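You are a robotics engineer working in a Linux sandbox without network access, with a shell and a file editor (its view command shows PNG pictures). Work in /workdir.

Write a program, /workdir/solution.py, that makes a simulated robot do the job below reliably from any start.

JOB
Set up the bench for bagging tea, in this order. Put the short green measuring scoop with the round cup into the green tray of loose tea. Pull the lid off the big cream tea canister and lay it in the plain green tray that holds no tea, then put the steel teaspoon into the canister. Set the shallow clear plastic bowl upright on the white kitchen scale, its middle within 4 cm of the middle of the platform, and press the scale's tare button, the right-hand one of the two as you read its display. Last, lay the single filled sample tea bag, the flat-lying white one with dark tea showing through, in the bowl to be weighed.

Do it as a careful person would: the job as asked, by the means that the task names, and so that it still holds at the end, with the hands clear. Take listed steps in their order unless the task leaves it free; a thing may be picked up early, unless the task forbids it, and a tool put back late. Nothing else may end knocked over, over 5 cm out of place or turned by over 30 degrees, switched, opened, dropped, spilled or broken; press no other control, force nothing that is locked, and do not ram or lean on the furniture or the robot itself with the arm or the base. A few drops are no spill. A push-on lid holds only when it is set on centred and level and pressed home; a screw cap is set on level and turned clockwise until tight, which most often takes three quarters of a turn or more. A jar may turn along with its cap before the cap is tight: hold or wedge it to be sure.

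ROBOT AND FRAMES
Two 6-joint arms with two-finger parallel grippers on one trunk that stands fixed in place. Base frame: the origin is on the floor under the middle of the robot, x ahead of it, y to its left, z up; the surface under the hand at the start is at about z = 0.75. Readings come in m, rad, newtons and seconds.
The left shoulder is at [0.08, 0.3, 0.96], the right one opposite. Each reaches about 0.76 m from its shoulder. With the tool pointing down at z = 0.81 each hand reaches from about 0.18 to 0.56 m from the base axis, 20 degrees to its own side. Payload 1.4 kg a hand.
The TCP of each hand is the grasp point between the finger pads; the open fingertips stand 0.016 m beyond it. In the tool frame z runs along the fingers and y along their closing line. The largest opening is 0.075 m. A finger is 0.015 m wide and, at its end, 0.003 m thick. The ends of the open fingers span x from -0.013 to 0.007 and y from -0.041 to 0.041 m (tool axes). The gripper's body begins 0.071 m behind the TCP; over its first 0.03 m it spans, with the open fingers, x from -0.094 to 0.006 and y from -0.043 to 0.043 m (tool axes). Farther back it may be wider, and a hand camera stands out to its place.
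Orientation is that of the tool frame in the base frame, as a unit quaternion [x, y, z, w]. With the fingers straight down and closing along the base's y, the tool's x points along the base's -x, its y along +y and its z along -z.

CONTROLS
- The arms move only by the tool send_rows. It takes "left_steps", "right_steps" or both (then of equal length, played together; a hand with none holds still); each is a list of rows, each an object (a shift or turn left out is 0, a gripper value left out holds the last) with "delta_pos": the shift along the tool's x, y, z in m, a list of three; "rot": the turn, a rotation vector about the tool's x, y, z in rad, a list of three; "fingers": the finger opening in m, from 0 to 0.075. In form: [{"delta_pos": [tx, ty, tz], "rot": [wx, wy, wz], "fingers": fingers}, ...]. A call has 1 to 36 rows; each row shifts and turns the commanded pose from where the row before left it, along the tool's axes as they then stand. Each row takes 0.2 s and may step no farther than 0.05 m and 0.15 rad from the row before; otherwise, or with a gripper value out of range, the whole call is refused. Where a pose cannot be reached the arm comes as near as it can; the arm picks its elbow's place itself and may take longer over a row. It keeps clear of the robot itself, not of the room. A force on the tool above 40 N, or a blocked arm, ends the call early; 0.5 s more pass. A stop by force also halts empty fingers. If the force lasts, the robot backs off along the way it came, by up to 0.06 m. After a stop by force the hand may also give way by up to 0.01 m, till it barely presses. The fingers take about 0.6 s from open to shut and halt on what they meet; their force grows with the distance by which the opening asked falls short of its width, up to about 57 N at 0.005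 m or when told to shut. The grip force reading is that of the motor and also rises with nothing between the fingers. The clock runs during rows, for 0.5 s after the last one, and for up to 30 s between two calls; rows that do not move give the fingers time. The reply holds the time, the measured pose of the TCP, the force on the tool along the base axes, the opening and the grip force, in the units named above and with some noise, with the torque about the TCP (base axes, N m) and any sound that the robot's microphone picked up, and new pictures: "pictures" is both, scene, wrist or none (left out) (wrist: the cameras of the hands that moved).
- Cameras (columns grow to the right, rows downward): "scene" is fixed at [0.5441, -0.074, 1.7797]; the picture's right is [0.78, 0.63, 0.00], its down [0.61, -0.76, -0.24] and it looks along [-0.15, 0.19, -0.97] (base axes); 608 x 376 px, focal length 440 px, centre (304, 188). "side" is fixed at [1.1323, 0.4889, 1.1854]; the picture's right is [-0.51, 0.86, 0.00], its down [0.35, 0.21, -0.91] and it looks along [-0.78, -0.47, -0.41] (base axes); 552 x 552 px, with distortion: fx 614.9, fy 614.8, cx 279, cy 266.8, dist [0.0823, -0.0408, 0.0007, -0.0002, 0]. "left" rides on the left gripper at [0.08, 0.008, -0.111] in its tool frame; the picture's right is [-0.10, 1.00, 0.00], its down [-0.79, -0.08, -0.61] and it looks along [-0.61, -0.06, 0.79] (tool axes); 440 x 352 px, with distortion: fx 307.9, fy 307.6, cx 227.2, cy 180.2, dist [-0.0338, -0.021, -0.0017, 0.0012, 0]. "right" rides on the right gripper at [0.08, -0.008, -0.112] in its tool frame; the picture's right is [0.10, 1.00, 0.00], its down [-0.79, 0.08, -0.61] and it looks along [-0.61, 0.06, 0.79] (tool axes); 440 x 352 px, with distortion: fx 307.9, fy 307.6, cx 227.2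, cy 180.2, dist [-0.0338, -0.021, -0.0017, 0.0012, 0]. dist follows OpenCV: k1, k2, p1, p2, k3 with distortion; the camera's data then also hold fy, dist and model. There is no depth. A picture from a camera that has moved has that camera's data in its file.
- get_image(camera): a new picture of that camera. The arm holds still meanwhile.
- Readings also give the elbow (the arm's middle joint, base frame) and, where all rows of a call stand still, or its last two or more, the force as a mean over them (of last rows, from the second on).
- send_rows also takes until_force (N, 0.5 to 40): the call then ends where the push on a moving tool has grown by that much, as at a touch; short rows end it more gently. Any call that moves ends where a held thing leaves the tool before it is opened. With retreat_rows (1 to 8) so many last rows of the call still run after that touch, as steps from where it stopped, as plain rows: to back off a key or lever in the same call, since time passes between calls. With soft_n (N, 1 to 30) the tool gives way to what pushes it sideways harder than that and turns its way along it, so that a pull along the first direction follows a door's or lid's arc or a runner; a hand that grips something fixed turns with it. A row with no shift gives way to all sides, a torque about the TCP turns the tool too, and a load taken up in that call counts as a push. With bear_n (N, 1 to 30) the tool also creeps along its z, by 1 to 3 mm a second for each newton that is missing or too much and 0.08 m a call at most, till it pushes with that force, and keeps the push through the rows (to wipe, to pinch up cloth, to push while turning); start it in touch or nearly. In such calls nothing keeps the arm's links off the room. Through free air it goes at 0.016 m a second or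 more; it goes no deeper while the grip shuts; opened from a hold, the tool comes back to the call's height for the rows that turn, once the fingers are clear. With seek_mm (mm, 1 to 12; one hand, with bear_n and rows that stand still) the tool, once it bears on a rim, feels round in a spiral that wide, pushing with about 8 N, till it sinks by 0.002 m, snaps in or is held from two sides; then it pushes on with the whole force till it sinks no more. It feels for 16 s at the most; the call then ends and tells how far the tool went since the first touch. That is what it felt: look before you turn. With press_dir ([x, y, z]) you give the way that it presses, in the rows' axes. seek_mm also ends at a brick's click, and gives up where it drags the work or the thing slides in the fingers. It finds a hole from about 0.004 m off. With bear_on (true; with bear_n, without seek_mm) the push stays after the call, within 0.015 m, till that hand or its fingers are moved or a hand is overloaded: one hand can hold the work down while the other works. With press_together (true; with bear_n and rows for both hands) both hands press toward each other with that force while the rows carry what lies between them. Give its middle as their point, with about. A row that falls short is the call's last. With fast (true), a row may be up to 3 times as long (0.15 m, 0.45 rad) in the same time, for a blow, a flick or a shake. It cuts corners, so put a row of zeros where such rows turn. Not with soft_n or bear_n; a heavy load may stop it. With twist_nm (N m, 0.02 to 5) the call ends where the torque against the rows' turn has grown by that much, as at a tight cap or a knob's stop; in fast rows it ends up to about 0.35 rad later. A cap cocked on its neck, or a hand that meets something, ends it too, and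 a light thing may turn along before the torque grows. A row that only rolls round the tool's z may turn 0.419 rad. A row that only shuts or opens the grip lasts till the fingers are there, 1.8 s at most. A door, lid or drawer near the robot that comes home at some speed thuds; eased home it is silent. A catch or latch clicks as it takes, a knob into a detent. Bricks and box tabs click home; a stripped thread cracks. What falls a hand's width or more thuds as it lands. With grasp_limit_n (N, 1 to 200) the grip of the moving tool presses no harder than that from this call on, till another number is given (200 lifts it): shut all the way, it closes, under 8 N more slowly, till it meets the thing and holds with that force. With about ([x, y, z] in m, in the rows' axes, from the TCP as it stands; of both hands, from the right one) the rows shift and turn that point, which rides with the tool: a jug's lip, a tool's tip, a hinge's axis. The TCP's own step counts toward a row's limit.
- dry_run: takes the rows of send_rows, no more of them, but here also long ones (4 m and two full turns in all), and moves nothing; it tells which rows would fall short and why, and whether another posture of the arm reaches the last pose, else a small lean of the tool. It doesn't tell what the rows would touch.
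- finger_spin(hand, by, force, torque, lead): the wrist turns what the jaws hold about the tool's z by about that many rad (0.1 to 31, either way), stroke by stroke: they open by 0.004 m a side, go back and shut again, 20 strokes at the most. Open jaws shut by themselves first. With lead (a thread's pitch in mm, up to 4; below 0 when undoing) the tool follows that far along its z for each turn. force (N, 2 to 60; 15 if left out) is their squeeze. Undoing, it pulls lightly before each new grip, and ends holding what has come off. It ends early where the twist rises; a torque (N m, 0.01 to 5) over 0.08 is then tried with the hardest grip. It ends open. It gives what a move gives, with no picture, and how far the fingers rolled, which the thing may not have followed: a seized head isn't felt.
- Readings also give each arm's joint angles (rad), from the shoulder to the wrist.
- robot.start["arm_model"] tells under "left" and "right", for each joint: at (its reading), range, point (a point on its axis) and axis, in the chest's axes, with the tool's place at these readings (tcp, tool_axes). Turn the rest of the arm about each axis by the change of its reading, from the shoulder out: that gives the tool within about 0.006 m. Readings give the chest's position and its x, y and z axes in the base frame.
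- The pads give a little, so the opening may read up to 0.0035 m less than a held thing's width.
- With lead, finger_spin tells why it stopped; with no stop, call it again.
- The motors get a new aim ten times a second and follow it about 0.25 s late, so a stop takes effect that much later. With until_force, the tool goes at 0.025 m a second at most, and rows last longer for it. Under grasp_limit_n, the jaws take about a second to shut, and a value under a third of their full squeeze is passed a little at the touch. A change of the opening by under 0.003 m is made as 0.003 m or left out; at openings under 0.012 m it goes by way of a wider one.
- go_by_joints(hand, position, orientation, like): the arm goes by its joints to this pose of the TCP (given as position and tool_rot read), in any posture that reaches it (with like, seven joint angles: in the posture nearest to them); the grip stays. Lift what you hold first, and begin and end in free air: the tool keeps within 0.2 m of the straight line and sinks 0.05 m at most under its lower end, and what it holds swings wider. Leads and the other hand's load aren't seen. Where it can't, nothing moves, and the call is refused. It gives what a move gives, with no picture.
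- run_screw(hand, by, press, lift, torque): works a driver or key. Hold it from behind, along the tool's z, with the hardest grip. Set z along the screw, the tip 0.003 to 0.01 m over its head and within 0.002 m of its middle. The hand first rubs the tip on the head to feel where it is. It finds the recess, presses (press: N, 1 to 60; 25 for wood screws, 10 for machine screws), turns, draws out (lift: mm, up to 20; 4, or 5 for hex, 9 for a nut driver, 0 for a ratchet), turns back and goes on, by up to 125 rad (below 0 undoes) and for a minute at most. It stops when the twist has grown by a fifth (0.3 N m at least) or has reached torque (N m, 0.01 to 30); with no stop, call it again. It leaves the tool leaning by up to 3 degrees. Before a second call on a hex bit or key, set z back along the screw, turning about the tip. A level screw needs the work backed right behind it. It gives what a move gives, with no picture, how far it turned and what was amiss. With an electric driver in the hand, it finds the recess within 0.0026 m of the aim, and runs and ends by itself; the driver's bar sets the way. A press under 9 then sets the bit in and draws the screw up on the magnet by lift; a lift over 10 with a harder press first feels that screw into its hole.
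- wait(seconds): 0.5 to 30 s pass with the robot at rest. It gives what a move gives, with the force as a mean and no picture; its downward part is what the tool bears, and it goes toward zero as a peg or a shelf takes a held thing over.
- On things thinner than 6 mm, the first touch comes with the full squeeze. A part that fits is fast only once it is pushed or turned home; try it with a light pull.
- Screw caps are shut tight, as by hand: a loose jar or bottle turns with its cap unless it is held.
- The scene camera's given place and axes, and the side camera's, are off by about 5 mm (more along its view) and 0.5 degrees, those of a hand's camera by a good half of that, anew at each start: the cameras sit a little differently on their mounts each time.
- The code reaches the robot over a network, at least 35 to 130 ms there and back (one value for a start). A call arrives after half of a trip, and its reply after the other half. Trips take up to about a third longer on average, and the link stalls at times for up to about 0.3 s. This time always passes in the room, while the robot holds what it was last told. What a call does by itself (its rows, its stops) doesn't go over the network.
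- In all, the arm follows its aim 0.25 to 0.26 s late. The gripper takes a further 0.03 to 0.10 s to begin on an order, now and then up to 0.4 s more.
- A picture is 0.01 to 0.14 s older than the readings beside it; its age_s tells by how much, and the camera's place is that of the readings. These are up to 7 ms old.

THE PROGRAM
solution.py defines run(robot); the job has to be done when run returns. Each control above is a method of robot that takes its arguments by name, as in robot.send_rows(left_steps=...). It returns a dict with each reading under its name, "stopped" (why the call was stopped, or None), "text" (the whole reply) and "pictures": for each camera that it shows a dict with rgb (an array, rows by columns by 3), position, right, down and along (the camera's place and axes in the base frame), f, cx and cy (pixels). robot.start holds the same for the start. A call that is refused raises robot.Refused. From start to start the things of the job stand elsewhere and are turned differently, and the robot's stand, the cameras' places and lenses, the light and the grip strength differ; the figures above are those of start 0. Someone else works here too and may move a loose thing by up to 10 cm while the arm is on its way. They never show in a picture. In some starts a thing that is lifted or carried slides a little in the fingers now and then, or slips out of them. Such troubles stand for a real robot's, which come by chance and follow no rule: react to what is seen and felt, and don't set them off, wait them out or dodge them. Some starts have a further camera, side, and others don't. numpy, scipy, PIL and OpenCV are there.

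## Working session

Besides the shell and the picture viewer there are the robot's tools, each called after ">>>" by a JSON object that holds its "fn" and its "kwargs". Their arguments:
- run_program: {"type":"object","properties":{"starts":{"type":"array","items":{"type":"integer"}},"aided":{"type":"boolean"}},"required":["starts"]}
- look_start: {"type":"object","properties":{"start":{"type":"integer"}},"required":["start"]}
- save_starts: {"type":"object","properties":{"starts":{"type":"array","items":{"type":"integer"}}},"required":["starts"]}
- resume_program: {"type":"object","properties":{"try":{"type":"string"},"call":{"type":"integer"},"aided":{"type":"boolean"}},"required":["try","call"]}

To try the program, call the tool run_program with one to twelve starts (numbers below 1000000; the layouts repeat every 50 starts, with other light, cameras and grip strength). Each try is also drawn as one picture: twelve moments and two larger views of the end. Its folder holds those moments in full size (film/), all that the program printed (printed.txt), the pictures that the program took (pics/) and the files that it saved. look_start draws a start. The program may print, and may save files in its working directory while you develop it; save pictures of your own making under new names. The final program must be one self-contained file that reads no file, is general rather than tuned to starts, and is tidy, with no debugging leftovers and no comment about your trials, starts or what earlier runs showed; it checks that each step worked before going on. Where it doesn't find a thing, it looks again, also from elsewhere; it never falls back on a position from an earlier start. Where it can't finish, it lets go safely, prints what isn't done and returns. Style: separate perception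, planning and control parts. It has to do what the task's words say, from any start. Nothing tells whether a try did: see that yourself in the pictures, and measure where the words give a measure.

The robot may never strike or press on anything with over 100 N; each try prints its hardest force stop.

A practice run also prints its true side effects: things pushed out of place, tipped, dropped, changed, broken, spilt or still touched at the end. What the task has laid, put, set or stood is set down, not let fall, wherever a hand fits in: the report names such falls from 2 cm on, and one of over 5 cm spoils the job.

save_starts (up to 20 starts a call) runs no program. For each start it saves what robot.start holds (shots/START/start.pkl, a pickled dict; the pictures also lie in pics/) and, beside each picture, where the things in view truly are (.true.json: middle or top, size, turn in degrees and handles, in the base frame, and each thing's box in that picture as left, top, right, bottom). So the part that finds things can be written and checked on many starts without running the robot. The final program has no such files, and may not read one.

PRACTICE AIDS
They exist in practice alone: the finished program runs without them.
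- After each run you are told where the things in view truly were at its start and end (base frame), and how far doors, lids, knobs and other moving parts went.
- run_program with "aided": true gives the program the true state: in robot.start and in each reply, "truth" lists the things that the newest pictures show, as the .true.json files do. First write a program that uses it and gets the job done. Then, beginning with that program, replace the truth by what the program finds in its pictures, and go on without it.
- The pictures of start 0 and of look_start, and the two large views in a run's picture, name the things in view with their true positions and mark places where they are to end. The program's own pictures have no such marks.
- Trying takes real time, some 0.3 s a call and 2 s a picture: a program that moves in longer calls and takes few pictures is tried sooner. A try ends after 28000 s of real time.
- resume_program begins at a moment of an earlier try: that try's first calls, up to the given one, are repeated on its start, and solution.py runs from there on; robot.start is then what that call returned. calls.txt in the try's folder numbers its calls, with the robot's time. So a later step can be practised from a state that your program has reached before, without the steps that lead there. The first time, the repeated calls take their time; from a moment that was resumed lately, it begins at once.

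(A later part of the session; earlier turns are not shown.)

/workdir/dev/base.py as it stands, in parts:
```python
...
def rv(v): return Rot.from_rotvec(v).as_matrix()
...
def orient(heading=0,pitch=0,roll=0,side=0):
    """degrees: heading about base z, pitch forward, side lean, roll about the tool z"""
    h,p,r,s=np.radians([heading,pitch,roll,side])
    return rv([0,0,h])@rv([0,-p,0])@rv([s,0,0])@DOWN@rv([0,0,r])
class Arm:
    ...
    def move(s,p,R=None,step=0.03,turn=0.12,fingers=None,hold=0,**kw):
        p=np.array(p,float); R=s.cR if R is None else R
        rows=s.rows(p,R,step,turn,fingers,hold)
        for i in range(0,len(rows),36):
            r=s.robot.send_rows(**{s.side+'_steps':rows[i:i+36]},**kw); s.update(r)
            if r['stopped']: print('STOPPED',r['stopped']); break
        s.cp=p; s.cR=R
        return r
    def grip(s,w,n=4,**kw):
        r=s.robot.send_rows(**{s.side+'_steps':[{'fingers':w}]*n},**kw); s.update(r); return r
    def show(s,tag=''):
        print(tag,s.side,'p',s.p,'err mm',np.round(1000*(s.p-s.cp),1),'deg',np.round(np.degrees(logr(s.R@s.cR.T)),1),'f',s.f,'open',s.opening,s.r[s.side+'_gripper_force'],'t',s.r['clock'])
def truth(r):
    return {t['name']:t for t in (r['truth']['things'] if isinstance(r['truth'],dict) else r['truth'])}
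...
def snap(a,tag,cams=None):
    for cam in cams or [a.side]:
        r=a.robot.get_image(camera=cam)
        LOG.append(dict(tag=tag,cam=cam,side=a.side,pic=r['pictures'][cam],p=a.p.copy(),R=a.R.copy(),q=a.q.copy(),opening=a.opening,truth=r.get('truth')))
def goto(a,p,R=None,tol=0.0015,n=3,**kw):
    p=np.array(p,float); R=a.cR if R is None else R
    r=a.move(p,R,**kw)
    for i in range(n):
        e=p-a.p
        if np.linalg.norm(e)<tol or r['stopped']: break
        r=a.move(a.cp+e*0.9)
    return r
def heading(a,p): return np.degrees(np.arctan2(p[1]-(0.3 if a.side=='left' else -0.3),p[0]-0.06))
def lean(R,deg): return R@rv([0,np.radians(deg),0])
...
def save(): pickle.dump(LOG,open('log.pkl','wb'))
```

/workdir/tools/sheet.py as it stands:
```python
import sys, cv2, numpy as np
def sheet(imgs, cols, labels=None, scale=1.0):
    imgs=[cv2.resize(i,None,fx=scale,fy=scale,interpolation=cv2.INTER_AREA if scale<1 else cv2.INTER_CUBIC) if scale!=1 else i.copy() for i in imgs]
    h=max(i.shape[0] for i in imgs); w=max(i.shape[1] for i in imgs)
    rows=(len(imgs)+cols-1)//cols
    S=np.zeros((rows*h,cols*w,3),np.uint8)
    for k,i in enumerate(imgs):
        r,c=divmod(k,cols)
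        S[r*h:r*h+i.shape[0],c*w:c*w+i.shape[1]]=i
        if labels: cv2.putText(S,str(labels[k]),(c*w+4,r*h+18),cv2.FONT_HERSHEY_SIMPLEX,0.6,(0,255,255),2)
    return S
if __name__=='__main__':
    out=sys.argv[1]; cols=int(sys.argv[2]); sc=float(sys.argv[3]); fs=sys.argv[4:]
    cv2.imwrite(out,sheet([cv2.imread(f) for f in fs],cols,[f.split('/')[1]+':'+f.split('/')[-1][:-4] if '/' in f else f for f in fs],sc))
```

>>> {"fn": "run_program", "kwargs": {"starts": [1], "aided": true}}

```text
start 1: the program ran to its end; ended at 66 s after 76 calls; force stops 0; side effects: stock canister/cap is still touched; picture: runs/004_start1/film.png
truly, at the start (base frame, m): measuring scoop middle [0.685, 0.278, 0.767], turned -123.0 degrees; tea tray middle [0.702, 0.12, 0.78], turned -88.0 degrees; stock canister middle [0.47, 0.27, 0.8], turned -90.0 degrees; spare tray top [0.691, 0.286, 0.754], turned -87.0 degrees; teaspoon middle [0.427, -0.067, 0.757], turned 74.0 degrees; weighing bowl middle [0.47, 0.1, 0.769], turned -90.0 degrees; scale platform top [0.629, -0.064, 0.782], turned -90.0 degrees; tare button middle [0.539, -0.051, 0.772], slid to -0.0 (shut 0.0, open 0.002); sample tea bag middle [0.44, -0.2, 0.757], turned -90.0 degrees; lid middle [0.47, 0.27, 0.858], turned -90.0 degrees; empty tea bag middle [0.567, -0.208, 0.754]; empty tea bag middle [0.577, -0.206, 0.758]; empty tea bag middle [0.576, -0.202, 0.756]; empty tea bag middle [0.584, -0.212, 0.756]; empty tea bag middle [0.587, -0.216, 0.757]; filled tea bag middle [0.603, 0.423, 0.825], turned -89.0 degrees
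truly, at the end (base frame, m): measuring scoop middle [0.629, 0.107, 0.782], turned -122.0 degrees; tea tray middle [0.688, 0.119, 0.78], turned -89.0 degrees; stock canister middle [0.47, 0.27, 0.8], turned -90.0 degrees; spare tray top [0.691, 0.286, 0.754], turned -87.0 degrees; teaspoon middle [0.427, -0.067, 0.757], turned 74.0 degrees; weighing bowl middle [0.47, 0.1, 0.769], turned -90.0 degrees; scale platform top [0.629, -0.064, 0.782], turned -90.0 degrees; tare button middle [0.539, -0.051, 0.772], slid to -0.0 (shut 0.0, open 0.002); sample tea bag middle [0.44, -0.2, 0.757], turned -90.0 degrees; lid middle [0.466, 0.27, 0.905], turned -90.0 degrees; empty tea bag middle [0.567, -0.208, 0.754]; empty tea bag middle [0.577, -0.206, 0.758]; empty tea bag middle [0.576, -0.202, 0.756]; filled tea bag middle [0.603, 0.423, 0.825], turned -89.0 degrees; empty tea bag middle [0.584, -0.212, 0.756]; empty tea bag middle [0.587, -0.216, 0.757]
truly, parts that move: tare button slides from 0 (shut) to 2 (open) mm: -0 at the start, -0 to -0 on the way, -0 at the end; power button slides from 0 (shut) to 2 (open) mm: -0 at the start, -0 to -0 on the way, -0 at the end
]} []
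up left p [0.4684 0.2715 0.8925] err mm [ 0.7  0.1 -7.9] deg [0.5 0.6 0.2] f [ 0.  -0.9 -3.5] open 0.02 49.9 t 57.6
[-0.81, 0.19, -3.52] {'centre': [0.469, 0.27, 0.872], 'yaw': -90.0, 'tilt': 2, 'foot_top_z': [0.848, 0.896]} {'centre': [0.47, 0.27, 0.8], 'yaw': -90.0, 'tilt': 0, 'foot_top_z': [0.75, 0.85]} []
up left p [0.4658 0.2715 0.8969] err mm [-1.9  0.1 -8.5] deg [0.5 1.4 0.2] f [-0.3 -0.1 -2.6] open 0.02 49.5 t 58.8
[-0.84, 0.08, -3.35] {'centre': [0.466, 0.27, 0.876], 'yaw': -90.0, 'tilt': 2, 'foot_top_z': [0.851, 0.901]} {'centre': [0.47, 0.27, 0.8], 'yaw': -90.0, 'tilt': 0, 'foot_top_z': [0.75, 0.85]} []
up left p [0.4653 0.2715 0.9014] err mm [-2.4  0.1 -9. ] deg [0.5 1.4 0.2] f [-1.  -0.2 -3.2] open 0.02 50.1 t 59.9
[-0.53, -0.06, -3.12] {'centre': [0.466, 0.27, 0.881], 'yaw': -90.0, 'tilt': 2, 'foot_top_z': [0.856, 0.906]} {'centre': [0.47, 0.27, 0.8], 'yaw': -90.0, 'tilt': 0, 'foot_top_z': [0.75, 0.85]} []
up left p [0.4655 0.2718 0.9064] err mm [-2.2  0.4 -9. ] deg [0.5 1.4 0.2] f [ 0.2 -0.3 -3. ] open 0.02 50.1 t 61.1
[0.81, 0.08, -3.21] {'centre': [0.466, 0.27, 0.886], 'yaw': -90.0, 'tilt': 2, 'foot_top_z': [0.861, 0.911]} {'centre': [0.47, 0.27, 0.8], 'yaw': -90.0, 'tilt': 0, 'foot_top_z': [0.75, 0.85]} []
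up left p [0.4655 0.2718 0.9109] err mm [-2.2  0.4 -9.5] deg [0.5 1.4 0.2] f [ 0.2  0.2 -3.2] open 0.02 50.4 t 62.3
[-1.35, -0.05, -3.17] {'centre': [0.466, 0.27, 0.891], 'yaw': -90.0, 'tilt': 2, 'foot_top_z': [0.866, 0.916]} {'centre': [0.47, 0.27, 0.8], 'yaw': -90.0, 'tilt': 0, 'foot_top_z': [0.75, 0.85]} []
up left p [0.4657 0.2717 0.9147] err mm [ -2.    0.3 -10.7] deg [0.5 1.4 0.2] f [ 0.9  0.  -2.2] open 0.02 49.7 t 63.4
[0.25, -0.06, -2.43] {'centre': [0.466, 0.27, 0.894], 'yaw': -90.0, 'tilt': 2, 'foot_top_z': [0.869, 0.919]} {'centre': [0.47, 0.27, 0.8], 'yaw': -90.0, 'tilt': 0, 'foot_top_z': [0.75, 0.85]} []
up left p [0.4655 0.2713 0.9203] err mm [ -2.2  -0.1 -10.1] deg [0.5 1.4 0.2] f [ 0.3  0.4 -2.3] open 0.02 50.2 t 64.6
[-1.07, 0.14, -3.19] {'centre': [0.466, 0.27, 0.9], 'yaw': -90.0, 'tilt': 2, 'foot_top_z': [0.875, 0.925]} {'centre': [0.47, 0.27, 0.8], 'yaw': -90.0, 'tilt': 0, 'foot_top_z': [0.75, 0.85]} []
up left p [0.4662 0.2714 0.9252] err mm [ -1.5   0.  -10.2] deg [0.5 1.5 0.2] f [ 0.3  0.3 -2.6] open 0.02 50.2 t 65.8
[-0.63, 0.28, -3.01] {'centre': [0.466, 0.27, 0.905], 'yaw': -90.0, 'tilt': 2, 'foot_top_z': [0.88, 0.93]} {'centre': [0.47, 0.27, 0.8], 'yaw': -90.0, 'tilt': 0, 'foot_top_z': [0.75, 0.85]} []
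```

```bash
cd /workdir; ls runs/004_start1; cut -c1-200 runs/004_start1/printed.txt | head -52 | sed -e "s/'foot_top_z'.*//" ; cat > tools/logsheet.py <<'E'
import sys,pickle,cv2
sys.path.insert(0,'/workdir/tools')
from sheet import sheet
L=pickle.load(open(sys.argv[1]+'/log.pkl','rb')); cols=int(sys.argv[2]); sc=float(sys.argv[3]); cams=sys.argv[4].split(',')
I=[(i,l) for i,l in enumerate(L) if l['cam'] in cams]
if len(sys.argv)>5: I=[x for x in I if any(t in x[1]['tag'] for t in sys.argv[5].split(','))]
cv2.imwrite('/workdir/view/a.png',sheet([l['pic']['rgb'][:,:,::-1].copy() for i,l in I],cols,[f"{i} {l['tag']}" for i,l in I],sc))
E
python3 tools/logsheet.py runs/004_start1 4 1 left
```

```text
calls.txt
film
film.png
log.pkl
pics
printed.txt
solution.py
[[ 0.091  -0.8479  0.5223]
 [-0.9801  0.0166  0.1977]
 [-0.1763 -0.5299 -0.8295]]
hover left p [0.6619 0.2851 0.9009] err mm [-1.8  0.9  4.3] deg [-0.1 -0.1 -0.2] f [-10.3   0.7  -1.5] open 0.0749 0.1 t 5.7
hover left p [0.6627 0.2853 0.841 ] err mm [ 2.8 -0.5 12.1] deg [-0.2 -0.8 -0.1] f [0.4 0.2 2.1] open 0.0749 0.0 t 7.6
pre left p [0.6467 0.2793 0.8039] err mm [ 3.8 -0.5 10.4] deg [-0.1 -0.6 -0.4] f [ 1.1 -0.2  1.4] open 0.0242 0.0 t 10.5
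at left p [0.662  0.2864 0.7805] err mm [-0.1 -1.3  5.6] deg [ 0.  -0.3 -0.1] f [ 0.  -0.3  1.2] open 0.0242 0.0 t 12.5
{'centre': [0.685, 0.278, 0.767], 'yaw': -123.0, 'tilt': 0, 
closed left p [0.663  0.2857 0.781 ] err mm [ 0.9 -2.   6.1] deg [-0.1 -0.5 -0.1] f [-2.3 -1.3  1.9] open 0.0036 16.7 t 15.1
{'centre': [0.688, 0.279, 0.77], 'yaw': -122.0, 'tilt': 14, 
lifted left p [0.6591 0.2844 0.8642] err mm [ -3.   -3.3 -10.7] deg [-0.1  1.1 -0.2] f [ 0.4  0.6 -3. ] open 0.0036 16.5 t 16.5
{'centre': [0.683, 0.279, 0.851], 'yaw': -122.0, 'tilt': 12, 
down left p [0.6086 0.1175 0.8169] err mm [ 2.8 -1.6  8.2] deg [-0.4 -0.7 -0.1] f [0.3 0.  1.9] open 0.0036 17.0 t 25.4
[1.23, -0.53, 1.83] {'centre': [0.633, 0.109, 0.806], 'yaw': -122.0, 'tilt': 14, 
down left p [0.6083 0.1172 0.8109] err mm [ 2.5 -1.9  7.2] deg [-0.3 -0.4 -0.2] f [0.2 0.2 0.4] open 0.0036 16.9 t 26.6
[-0.04, 0.28, 1.78] {'centre': [0.633, 0.109, 0.8], 'yaw': -122.0, 'tilt': 14, 
down left p [0.6092 0.1168 0.8087] err mm [ 3.4 -2.3 10. ] deg [-0.4 -0.7 -0.1] f [0.9 0.2 1.7] open 0.0036 17.2 t 27.7
[1.05, -0.23, 2.12] {'centre': [0.634, 0.108, 0.798], 'yaw': -122.0, 'tilt': 14, 
down left p [0.6102 0.1164 0.8044] err mm [ 4.4 -2.7 10.7] deg [-0.5 -0.9 -0.2] f [-0.5  1.1  2.7] open 0.0036 16.5 t 28.9
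[-2.07, 0.91, 2.31] {'centre': [0.635, 0.108, 0.793], 'yaw': -122.0, 'tilt': 14, 
down left p [0.6114 0.1159 0.8   ] err mm [ 5.6 -3.2 11.3] deg [-0.6 -1.  -0.1] f [-2.6  1.   1.9] open 0.0036 17.0 t 30.1
[-2.55, 1.02, 2.53] {'centre': [0.636, 0.107, 0.789], 'yaw': -122.0, 'tilt': 15, 
down left p [0.6129 0.1154 0.7973] err mm [ 7.1 -3.7 13.6] deg [-0.7 -1.5 -0.2] f [ 0.4 -0.1  2. ] open 0.0036 16.7 t 31.2
[0.26, -0.18, 2.33] {'centre': [0.638, 0.107, 0.787], 'yaw': -122.0, 'tilt': 15, 
down left p [0.6139 0.1148 0.7936] err mm [ 8.1 -4.3 14.9] deg [-0.8 -1.8 -0.3] f [-0.2  0.   1.9] open 0.0036 16.3 t 32.4
[-1.06, 0.31, 2.91] {'centre': [0.639, 0.106, 0.784], 'yaw': -122.0, 'tilt': 15, 
down left p [0.616  0.115  0.7905] err mm [10.2 -4.1 16.8] deg [-1.  -2.2 -0. ] f [-0.4  0.3  3.2] open 0.0036 16.8 t 33.6
[-0.33, -0.39, 3.19] {'centre': [0.641, 0.106, 0.781], 'yaw': -122.0, 'tilt': 16, 
down left p [0.6171 0.1141 0.7879] err mm [11.3 -5.  19.2] deg [-1.  -2.5 -0.1] f [-1.5 -0.3  2.2] open 0.0036 16.8 t 34.8
[-1.27, 0.56, 3.36] {'centre': [0.642, 0.105, 0.778], 'yaw': -122.0, 'tilt': 16, 
{'centre': [0.643, 0.107, 0.784], 'yaw': -122.0, 'tilt': 15, 
{'centre': [0.629, 0.107, 0.784], 'yaw': -121.0, 'tilt': 15, 
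at left p [0.4682 0.2702 0.8772] err mm [ 0.5 -1.2  1.8] deg [ 0.3 -0.3  0.2] f [-5.1 -0.7 -1. ] open 0.0746 0.0 t 50.4
closed left p [0.4688 0.2714 0.8794] err mm [1.1 0.  4. ] deg [ 0.4 -0.3  0.2] f [-4.3 -0.1  0. ] open 0.02 50.0 t 51.7
up left p [0.4686 0.2715 0.8801] err mm [ 0.9  0.1 -0.3] deg [ 0.5 -0.1  0.2] f [-2.7  0.2 -1.4] open 0.02 49.7 t 52.9
[-2.63, 0.36, -1.59] {'centre': [0.47, 0.27, 0.86], 'yaw': -90.0, 'tilt': 1, 
up left p [0.4683 0.2715 0.8825] err mm [ 0.6  0.1 -2.9] deg [0.5 0.  0.2] f [-3.2  0.3 -2.3] open 0.02 50.5 t 54.1
[-2.25, 0.07, -2.15] {'centre': [0.47, 0.27, 0.863], 'yaw': -90.0, 'tilt': 1, 
up left p [0.4686 0.2714 0.8864] err mm [ 0.9  0.  -4. ] deg [0.5 0.3 0.2] f [-2.7  0.9 -2.2] open 0.02 50.0 t 55.3
[-2.4, -0.22, -3.11] {'centre': [0.47, 0.27, 0.866], 'yaw': -90.0, 'tilt': 1, 
up left p [0.4683 0.2713 0.8891] err mm [ 0.6 -0.1 -6.3] deg [0.5 0.5 0.2] f [-1.4  0.4 -2.5] open 0.02 50.2 t 56.4
[-1.19, 0.38, -3.37] {'centre': [0.469, 0.27, 0.869], 'yaw': -90.0, 'tilt': 1, 
up left p [0.4684 0.2715 0.8925] err mm [ 0.7  0.1 -7.9] deg [0.5 0.6 0.2] f [ 0.  -0.9 -3.5] open 0.02 49.9 t 57.6
[-0.81, 0.19, -3.52] {'centre': [0.469, 0.27, 0.872], 'yaw': -90.0, 'tilt': 2, 
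up left p [0.4658 0.2715 0.8969] err mm [-1.9  0.1 -8.5] deg [0.5 1.4 0.2] f [-0.3 -0.1 -2.6] open 0.02 49.5 t 58.8
[-0.84, 0.08, -3.35] {'centre': [0.466, 0.27, 0.876], 'yaw': -90.0, 'tilt': 2, 
up left p [0.4653 0.2715 0.9014] err mm [-2.4  0.1 -9. ] deg [0.5 1.4 0.2] f [-1.  -0.2 -3.2] open 0.02 50.1 t 59.9
[-0.53, -0.06, -3.12] {'centre': [0.466, 0.27, 0.881], 'yaw': -90.0, 'tilt': 2, 
up left p [0.4655 0.2718 0.9064] err mm [-2.2  0.4 -9. ] deg [0.5 1.4 0.2] f [ 0.2 -0.3 -3. ] open 0.02 50.1 t 61.1
[0.81, 0.08, -3.21] {'centre': [0.466, 0.27, 0.886], 'yaw': -90.0, 'tilt': 2, 
up left p [0.4655 0.2718 0.9109] err mm [-2.2  0.4 -9.5] deg [0.5 1.4 0.2] f [ 0.2  0.2 -3.2] open 0.02 50.4 t 62.3
[-1.35, -0.05, -3.17] {'centre': [0.466, 0.27, 0.891], 'yaw': -90.0, 'tilt': 2, 
```

View /workdir/view/a.png

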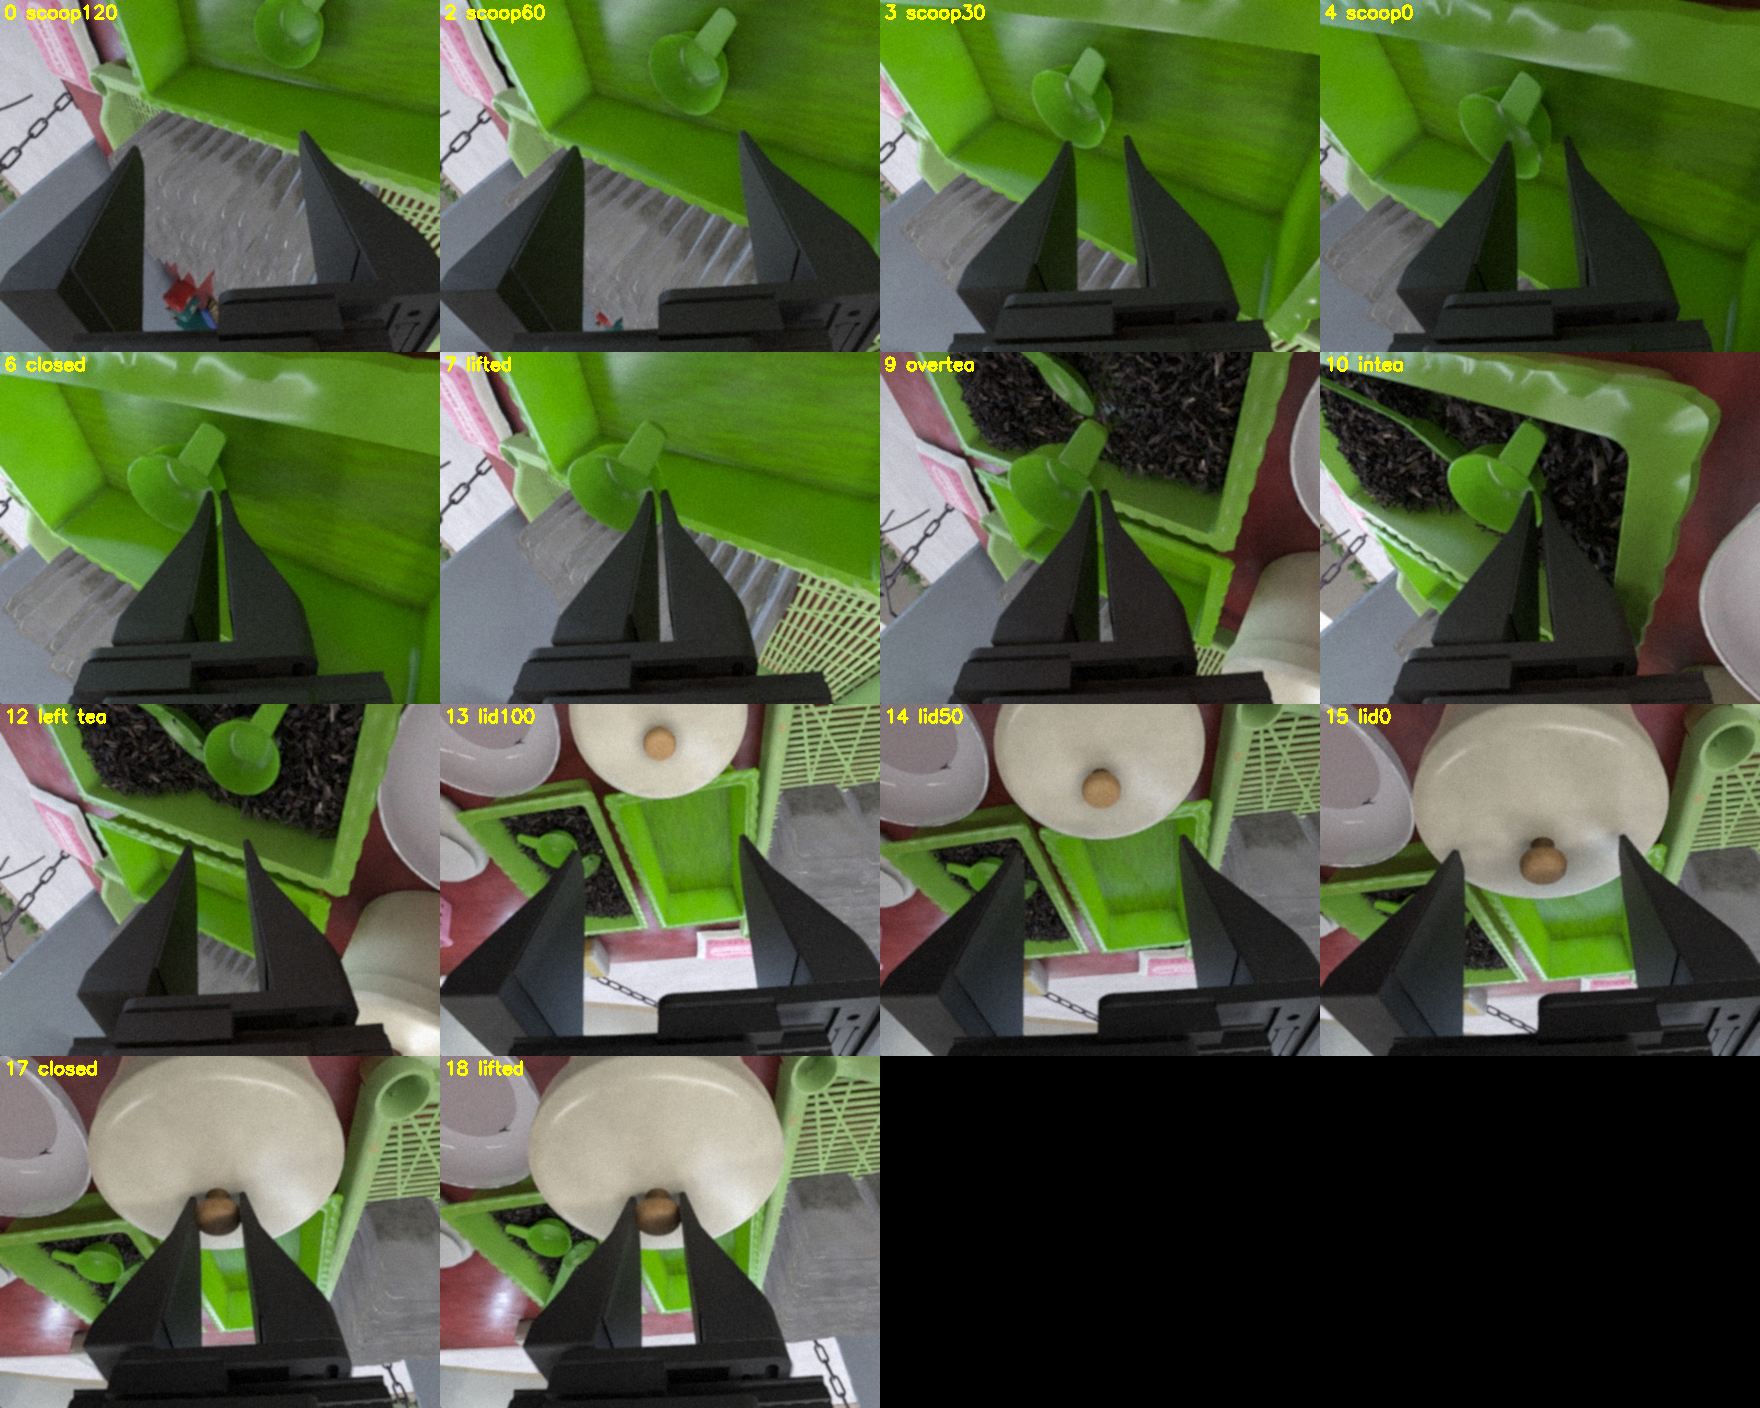

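```bash
cd /workdir; cat >> dev/base.py <<'E'
import sys, builtins
_out=open('out.txt','w')
def print(*a): builtins.print(*a,file=_out,flush=True)
def tr(a,name):
    t=truth(a.r).get(name); 
    return None if t is None else [t[k] for k in ('centre','yaw','tilt','now') if k in t]
E
cat > dev/e3.py <<'E'
def run(robot):
    try: run2(robot)
    finally: save()
def run2(robot):
    L=Arm(robot,'left'); R=Arm(robot,'right'); T=truth(robot.get_image(camera='scene'))
    Z=np.array([0,0,1.])
    # lid back, regrasp at 30 deg
    L.move(L.cp-0.055*Z); L.grip(0.05); L.move(L.cp+0.03*Z); print(tr(L,'lid'))
    k=np.array(truth(L.r)['lid']['centre']); k[2]=0.875; O=orient(0,32)
    goto(L,k+0.03*Z,O); goto(L,k,O); L.grip(0,n=1); L.show('closed'); L.move(L.cp+0.06*Z); print(tr(L,'lid'))
    O=orient(25,32); t=np.array(T['spare tray']['top']); g=t+[-0.025,0,0.039]
    goto(L,g+0.13*Z,O); snap(L,'lidover',['left','side']); goto(L,g+0.05*Z)
    for i in range(8):
        L.move(L.cp-0.008*Z,hold=2); L.show('down'); print(L.r['left_mean force'],tr(L,'lid'))
    snap(L,'liddown',['left','side'])
    L.grip(0.045); print(tr(L,'lid')); L.move(L.cp+0.15*Z); print(tr(L,'lid'))
    goto(L,k+[0,0,0.07],orient(0,0),fingers=0.075); snap(L,'open can',['left','side'])
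    L.move([0.3,0.4,1.0],orient(10,10))
    # spoon look
    R.move(R.cp+0.08*Z); s=np.array(T['teaspoon']['centre'])
    goto(R,s+[0,0,0.10],orient(30,10)); snap(R,'spoon',['right'])
    goto(R,s+[0.02,0,0.06],orient(0,30)); snap(R,'spoon',['right'])
    b=np.array(T['tare button']['centre'])
    goto(R,b+[0,0,0.14],orient(25,25)); snap(R,'scale',['right'])
    goto(R,b+[0,0,0.07],orient(25,25)); snap(R,'scale',['right'])
    # bowl
    c=np.array(T['weighing bowl']['centre']); c[2]=0.788; h=heading(R,c); u=np.array([np.cos(np.radians(h)),np.sin(np.radians(h)),0])
    O=lean(orient(h,35,-90),-8); print(O)
    tip=c-0.0795*u+0.02*np.array([u[0]*0.6,u[1]*0.6,-0.8]); g=tip-0.014*O[:,2]
    goto(R,g+0.1*Z,O); snap(R,'bowl100')
    goto(R,g-0.03*O[:,2]+0.02*Z,O,fingers=0.03); snap(R,'bowl50')
    goto(R,g-0.03*O[:,2],O); goto(R,g,O,step=0.01); R.show('at'); snap(R,'bowl0',['right','side']); print(tr(R,'weighing bowl'))
    R.grip(0,n=1,grasp_limit_n=20); R.show('closed'); print(tr(R,'weighing bowl'))
    R.move(R.cp+0.09*Z); R.show('lifted'); snap(R,'bowl lifted',['right','side']); print(tr(R,'weighing bowl'))
    pl=np.array(T['scale platform']['top']); tgt=pl+0.012*(pl-b)/0.09; h2=heading(R,tgt); Q=rv([0,0,np.radians(h2-h)])
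    g2=tgt+Q@(g-c); g2[2]=g[2]+0.032
    goto(R,g2+0.05*Z,Q@O); snap(R,'bowl over'); goto(R,g2+0.025*Z)
    for i in range(6):
        R.move(R.cp-0.008*Z,hold=2); R.show('down'); print(R.r['right_mean force'],tr(R,'weighing bowl'))
    R.move(R.cp+0.012*Z); R.grip(0.03); print(tr(R,'weighing bowl'))
    R.move(R.cp-0.04*R.cR[:,2]); R.move(R.cp+0.06*Z); print(tr(R,'weighing bowl'))
    # tare
    O=orient(heading(R,b)-10,28); g=b+0.002*Z-0.016*O[:,2]
    goto(R,g+0.06*Z,O,fingers=0); snap(R,'tare60'); goto(R,g+0.02*Z,O); snap(R,'tare20',['right','side'])
    for i in range(7):
        R.move(R.cp-0.008*Z,hold=2); R.show('down'); print(R.r['right_mean force'],tr(R,'tare button'),tr(R,'power button'),[l for l in R.r['text'].split('\n') if not l.startswith(('left','right','chest','clock'))])
    snap(R,'tare0',['right','side'])
    R.move(R.cp+0.1*Z); snap(R,'tared')
    s=np.array(T['sample tea bag']['centre']); O=orient(0,15)
    goto(R,s+[-0.02,0,0.1],O,fingers=0.075); snap(R,'bag100'); goto(R,s+[-0.02,0,0.04],O); snap(R,'bag40')
E
cat dev/base.py dev/e3.py > solution.py
```

```text
(no output)
```

>>> {"fn": "resume_program", "kwargs": {"try": "runs/004_start1", "call": 76, "aided": true}}

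```text
start 1: the program ran to its end; ended at 175 s after 118 calls; force stops 0; side effects: none; picture: runs/005_start1/film.png
truly, at the start (base frame, m): measuring scoop middle [0.685, 0.278, 0.767], turned -123.0 degrees; tea tray middle [0.702, 0.12, 0.78], turned -88.0 degrees; stock canister middle [0.47, 0.27, 0.8], turned -90.0 degrees; spare tray top [0.691, 0.286, 0.754], turned -87.0 degrees; teaspoon middle [0.427, -0.067, 0.757], turned 74.0 degrees; weighing bowl middle [0.47, 0.1, 0.769], turned -90.0 degrees; scale platform top [0.629, -0.064, 0.782], turned -90.0 degrees; tare button middle [0.539, -0.051, 0.772], slid to -0.0 (shut 0.0, open 0.002); sample tea bag middle [0.44, -0.2, 0.757], turned -90.0 degrees; lid middle [0.47, 0.27, 0.858], turned -90.0 degrees; empty tea bag middle [0.567, -0.208, 0.754]; empty tea bag middle [0.577, -0.206, 0.758]; empty tea bag middle [0.576, -0.202, 0.756]; empty tea bag middle [0.584, -0.212, 0.756]; empty tea bag middle [0.587, -0.216, 0.757]; filled tea bag middle [0.603, 0.423, 0.825], turned -89.0 degrees
truly, at the end (base frame, m): measuring scoop middle [0.633, 0.102, 0.782], turned -123.0 degrees; tea tray middle [0.691, 0.115, 0.78], turned -87.0 degrees; stock canister middle [0.46, 0.27, 0.8], turned -90.0 degrees; teaspoon middle [0.427, -0.067, 0.757], turned 74.0 degrees; weighing bowl middle [0.643, -0.062, 0.801], turned -118.0 degrees; scale platform top [0.629, -0.064, 0.782], turned -90.0 degrees; sample tea bag middle [0.44, -0.2, 0.757], turned -90.0 degrees; empty tea bag middle [0.567, -0.208, 0.754]; empty tea bag middle [0.576, -0.202, 0.756]; empty tea bag middle [0.576, -0.213, 0.755]; empty tea bag middle [0.577, -0.206, 0.758]; empty tea bag middle [0.584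, -0.212, 0.756]; empty tea bag middle [0.587, -0.216, 0.757]; power button middle [0.545, -0.031, 0.772], slid to -0.0 (shut 0.0, open 0.002); pink basket middle [0.647, -0.213, 0.786], turned -91.0 degrees; kitchen scale middle [0.606, -0.058, 0.766], turned -105.0 degrees
truly, parts that move: tare button slides from 0 (shut) to 2 (open) mm: -0 at the start, -0 to -0 on the way, -0 at the end; power button slides from 0 (shut) to 2 (open) mm: -0 at the start, -0 to -0 on the way, -0 at the end
```

```bash
cd /workdir; cut -c1-150 runs/005_start1/out.txt; python3 tools/logsheet.py runs/005_start1 4 1 left,right; cp view/a.png view/b.png;  python3 tools/logsheet.py runs/005_start1 4 0.8 side
```

```text
[[0.47, 0.27, 0.859], -89.0, 0]
closed left p [0.4723 0.2713 0.8756] err mm [10.8  0.3 16.8] deg [-0.2 -3.2 -0.1] f [0.8 0.6 2.1] open 0.0198 50.3 t 75.7
[[0.459, 0.271, 0.904], -90.0, 3]
down left p [0.6705 0.2853 0.8401] err mm [-74.6 -18.5  35.5] deg [-1.2 -5.7 -3.1] f [0.7 0.1 4.7] open 0.02 50.5 t 86.5
[0.28, -0.28, 4.75] [[0.669, 0.278, 0.823], -69.0, 9]
down left p [0.6726 0.2854 0.8363] err mm [-72.5 -18.4  39.7] deg [-1.3 -6.5 -3.2] f [0.8 0.2 4.8] open 0.02 49.9 t 87.7
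[0.54, -0.38, 5.07] [[0.671, 0.277, 0.819], -70.0, 11]
down left p [0.6708 0.2875 0.8243] err mm [-74.3 -16.3  35.7] deg [-1.  -5.8 -2.9] f [-2.3  0.2  4.3] open 0.0192 49.9 t 88.9
[-1.59, 0.19, 3.76] [[0.669, 0.277, 0.807], -69.0, 25]
down left p [0.6714 0.2894 0.8223] err mm [-73.7 -14.4  41.7] deg [-0.9 -6.1 -2.8] f [0.7 1.1 4.8] open 0.0192 49.9 t 90.0
[1.58, 0.37, 5.08] [[0.67, 0.28, 0.804], -69.0, 25]
down left p [0.6753 0.2888 0.8205] err mm [-69.8 -15.   47.9] deg [-0.8 -7.  -2.8] f [-0.1  0.6  6.1] open 0.0192 50.4 t 91.2
[-0.38, 0.57, 6.49] [[0.675, 0.28, 0.803], -69.0, 26]
down left p [0.6772 0.2901 0.8156] err mm [-67.9 -13.7  51. ] deg [ 0.1 -7.3 -2.9] f [-2.8 -0.5  5.9] open 0.0192 49.8 t 92.3
[-2.34, 0.04, 6.64] [[0.676, 0.282, 0.798], -70.0, 23]
down left p [0.6821 0.2917 0.8143] err mm [-63.  -12.1  57.7] deg [ 0.8 -8.4 -2.8] f [-1.8 -0.6  8.1] open 0.0192 49.8 t 93.5
[-1.95, -0.48, 8.01] [[0.682, 0.283, 0.798], -71.0, 23]
down left p [0.6865 0.292  0.8138] err mm [-58.6 -11.8  65.2] deg [ 1.2 -9.7 -2.8] f [-1.6  0.3  8.6] open 0.0192 49.6 t 94.7
[-0.89, -0.66, 9.41] [[0.687, 0.284, 0.797], -71.0, 23]
[[0.691, 0.275, 0.796], -73.0, 21]
[[0.66, 0.275, 0.797], -76.0, 22]
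[[ 0.7487 -0.5863  0.3094]
 [-0.6531 -0.572   0.4963]
 [-0.114  -0.5736 -0.8112]]
at right p [0.4178 0.0452 0.7837] err mm [ 1.5 -1.9  3.4] deg [-0.1 -0.3  0.2] f [-2.1 -4.5  3.2] open 0.0304 0.0 t 131.8
[[0.471, 0.104, 0.769], -89.0, 0]
closed right p [0.4171 0.0466 0.7824] err mm [ 0.8 -0.5  2.1] deg [ 0.1 -0.2  0.2] f [-0.5 -1.9  2. ] open 0.0052 20.6 t 134.5
[[0.471, 0.093, 0.78], -96.0, 13]
lifted right p [0.4148 0.0428 0.8596] err mm [ -1.5  -4.3 -10.7] deg [-0.8  0.8  0.2] f [ 1.5  0.4 -3.2] open 0.0052 20.8 t 135.6
[[0.468, 0.089, 0.855], -96.0, 12]
down right p [ 0.5743 -0.0953  0.8376] err mm [0.1 0.8 5.9] deg [ 0.1 -0.3  0.2] f [-0.8  0.4  2. ] open 0.0052 20.8 t 143.0
[-0.49, 0.13, 2.52] [[0.639, -0.063, 0.837], -118.0, 13]
down right p [ 0.5736 -0.0956  0.8288] err mm [-0.6  0.5  5.1] deg [-0.  -0.1  0.1] f [-0.5 -0.2  2.4] open 0.0052 20.9 t 144.2
[-1.09, -0.03, 2.09] [[0.639, -0.064, 0.828], -118.0, 13]
down right p [ 0.5737 -0.095   0.8216] err mm [-0.5  1.1  5.9] deg [-0.1 -0.1  0.2] f [ 0.1 -0.4  0.9] open 0.0052 20.8 t 145.3
[-0.01, 0.11, 1.73] [[0.639, -0.064, 0.821], -118.0, 13]
down right p [ 0.574  -0.0949  0.8126] err mm [-0.2  1.2  4.9] deg [-0.1 -0.1  0.2] f [ 0.6 -0.3  1.3] open 0.0052 20.9 t 146.5
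[-0.01, -0.05, 1.81] [[0.639, -0.064, 0.812], -118.0, 13]
down right p [ 0.5778 -0.0935  0.8102] err mm [ 3.6  2.6 10.5] deg [ 0.4 -1.2  0.2] f [-0.8 -0.4  2.7] open 0.0052 21.2 t 147.7
[-0.13, -0.06, 3.16] [[0.643, -0.062, 0.812], -118.0, 15]
down right p [ 0.5811 -0.0921  0.8094] err mm [ 6.9  4.  17.7] deg [ 0.9 -2.2  0.1] f [-0.9 -0.3  2.9] open 0.0049 21.1 t 148.8
[-0.12, -0.08, 4.45] [[0.647, -0.061, 0.813], -118.0, 16]
[[0.647, -0.057, 0.801], -117.0, 0]
[[0.636, -0.062, 0.801], -117.0, 0]
down right p [ 0.5316 -0.0533  0.7995] err mm [ 1.3 -0.1  6.2] deg [ 0.3 -0.5  0.4] f [-0.4 -1.3  1.9] open 0.0 26.0 t 160.3
[-1.49, -1.15, 2.7] [[0.539, -0.051, 0.772], -0.0] [[0.545, -0.031, 0.772], -0.0] []
down right p [ 0.5329 -0.0529  0.7935] err mm [2.6 0.3 8.2] deg [ 0.3 -0.6  0.3] f [ 0.1 -0.5  1.1] open 0.0 25.5 t 161.5
[-0.7, -0.79, 2.53] [[0.539, -0.051, 0.772], -0.0] [[0.545, -0.031, 0.772], -0.0] []
down right p [ 0.5333 -0.0528  0.7926] err mm [ 3.   0.4 15.3] deg [ 0.3 -0.7  0.3] f [0.1 0.3 5.6] open 0.0 25.7 t 162.7
[0.47, 0.57, 6.15] [[0.539, -0.051, 0.772], -0.0] [[0.545, -0.031, 0.772], -0.0] []
down right p [ 0.5334 -0.0525  0.7917] err mm [ 3.1  0.7 22.4] deg [ 0.3 -0.8  0.4] f [-0.6 -0.8  8.9] open 0.0 25.4 t 163.8
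[-1.31, -0.74, 8.97] [[0.539, -0.051, 0.772], -0.0] [[0.545, -0.031, 0.772], -0.0] []
down right p [ 0.5343 -0.0523  0.7914] err mm [ 4.   0.9 30.1] deg [ 0.3 -0.9  0.2] f [-1.4 -1.1  9.6] open 0.0 25.5 t 165.0
[-1.38, -0.73, 11.22] [[0.539, -0.051, 0.772], -0.0] [[0.545, -0.031, 0.772], -0.0] []
down right p [ 0.5347 -0.0519  0.7905] err mm [ 4.4  1.3 37.2] deg [ 0.2 -1.2  0.3] f [-4.  -1.2 14.2] open 0.0 25.6 t 166.2
[-4.32, -1.93, 13.07] [[0.539, -0.051, 0.772], 0.0] [[0.545, -0.031, 0.772], -0.0] []
down right p [ 0.5339 -0.0521  0.7889] err mm [ 3.6  1.1 43.6] deg [ 0.  -1.1  0.3] f [-3.6 -1.2 15. ] open 0.0 26.1 t 167.3
[-4.24, -1.78, 16.19] [[0.538, -0.05, 0.771], -0.0] [[0.544, -0.03, 0.771], -0.0] []
```

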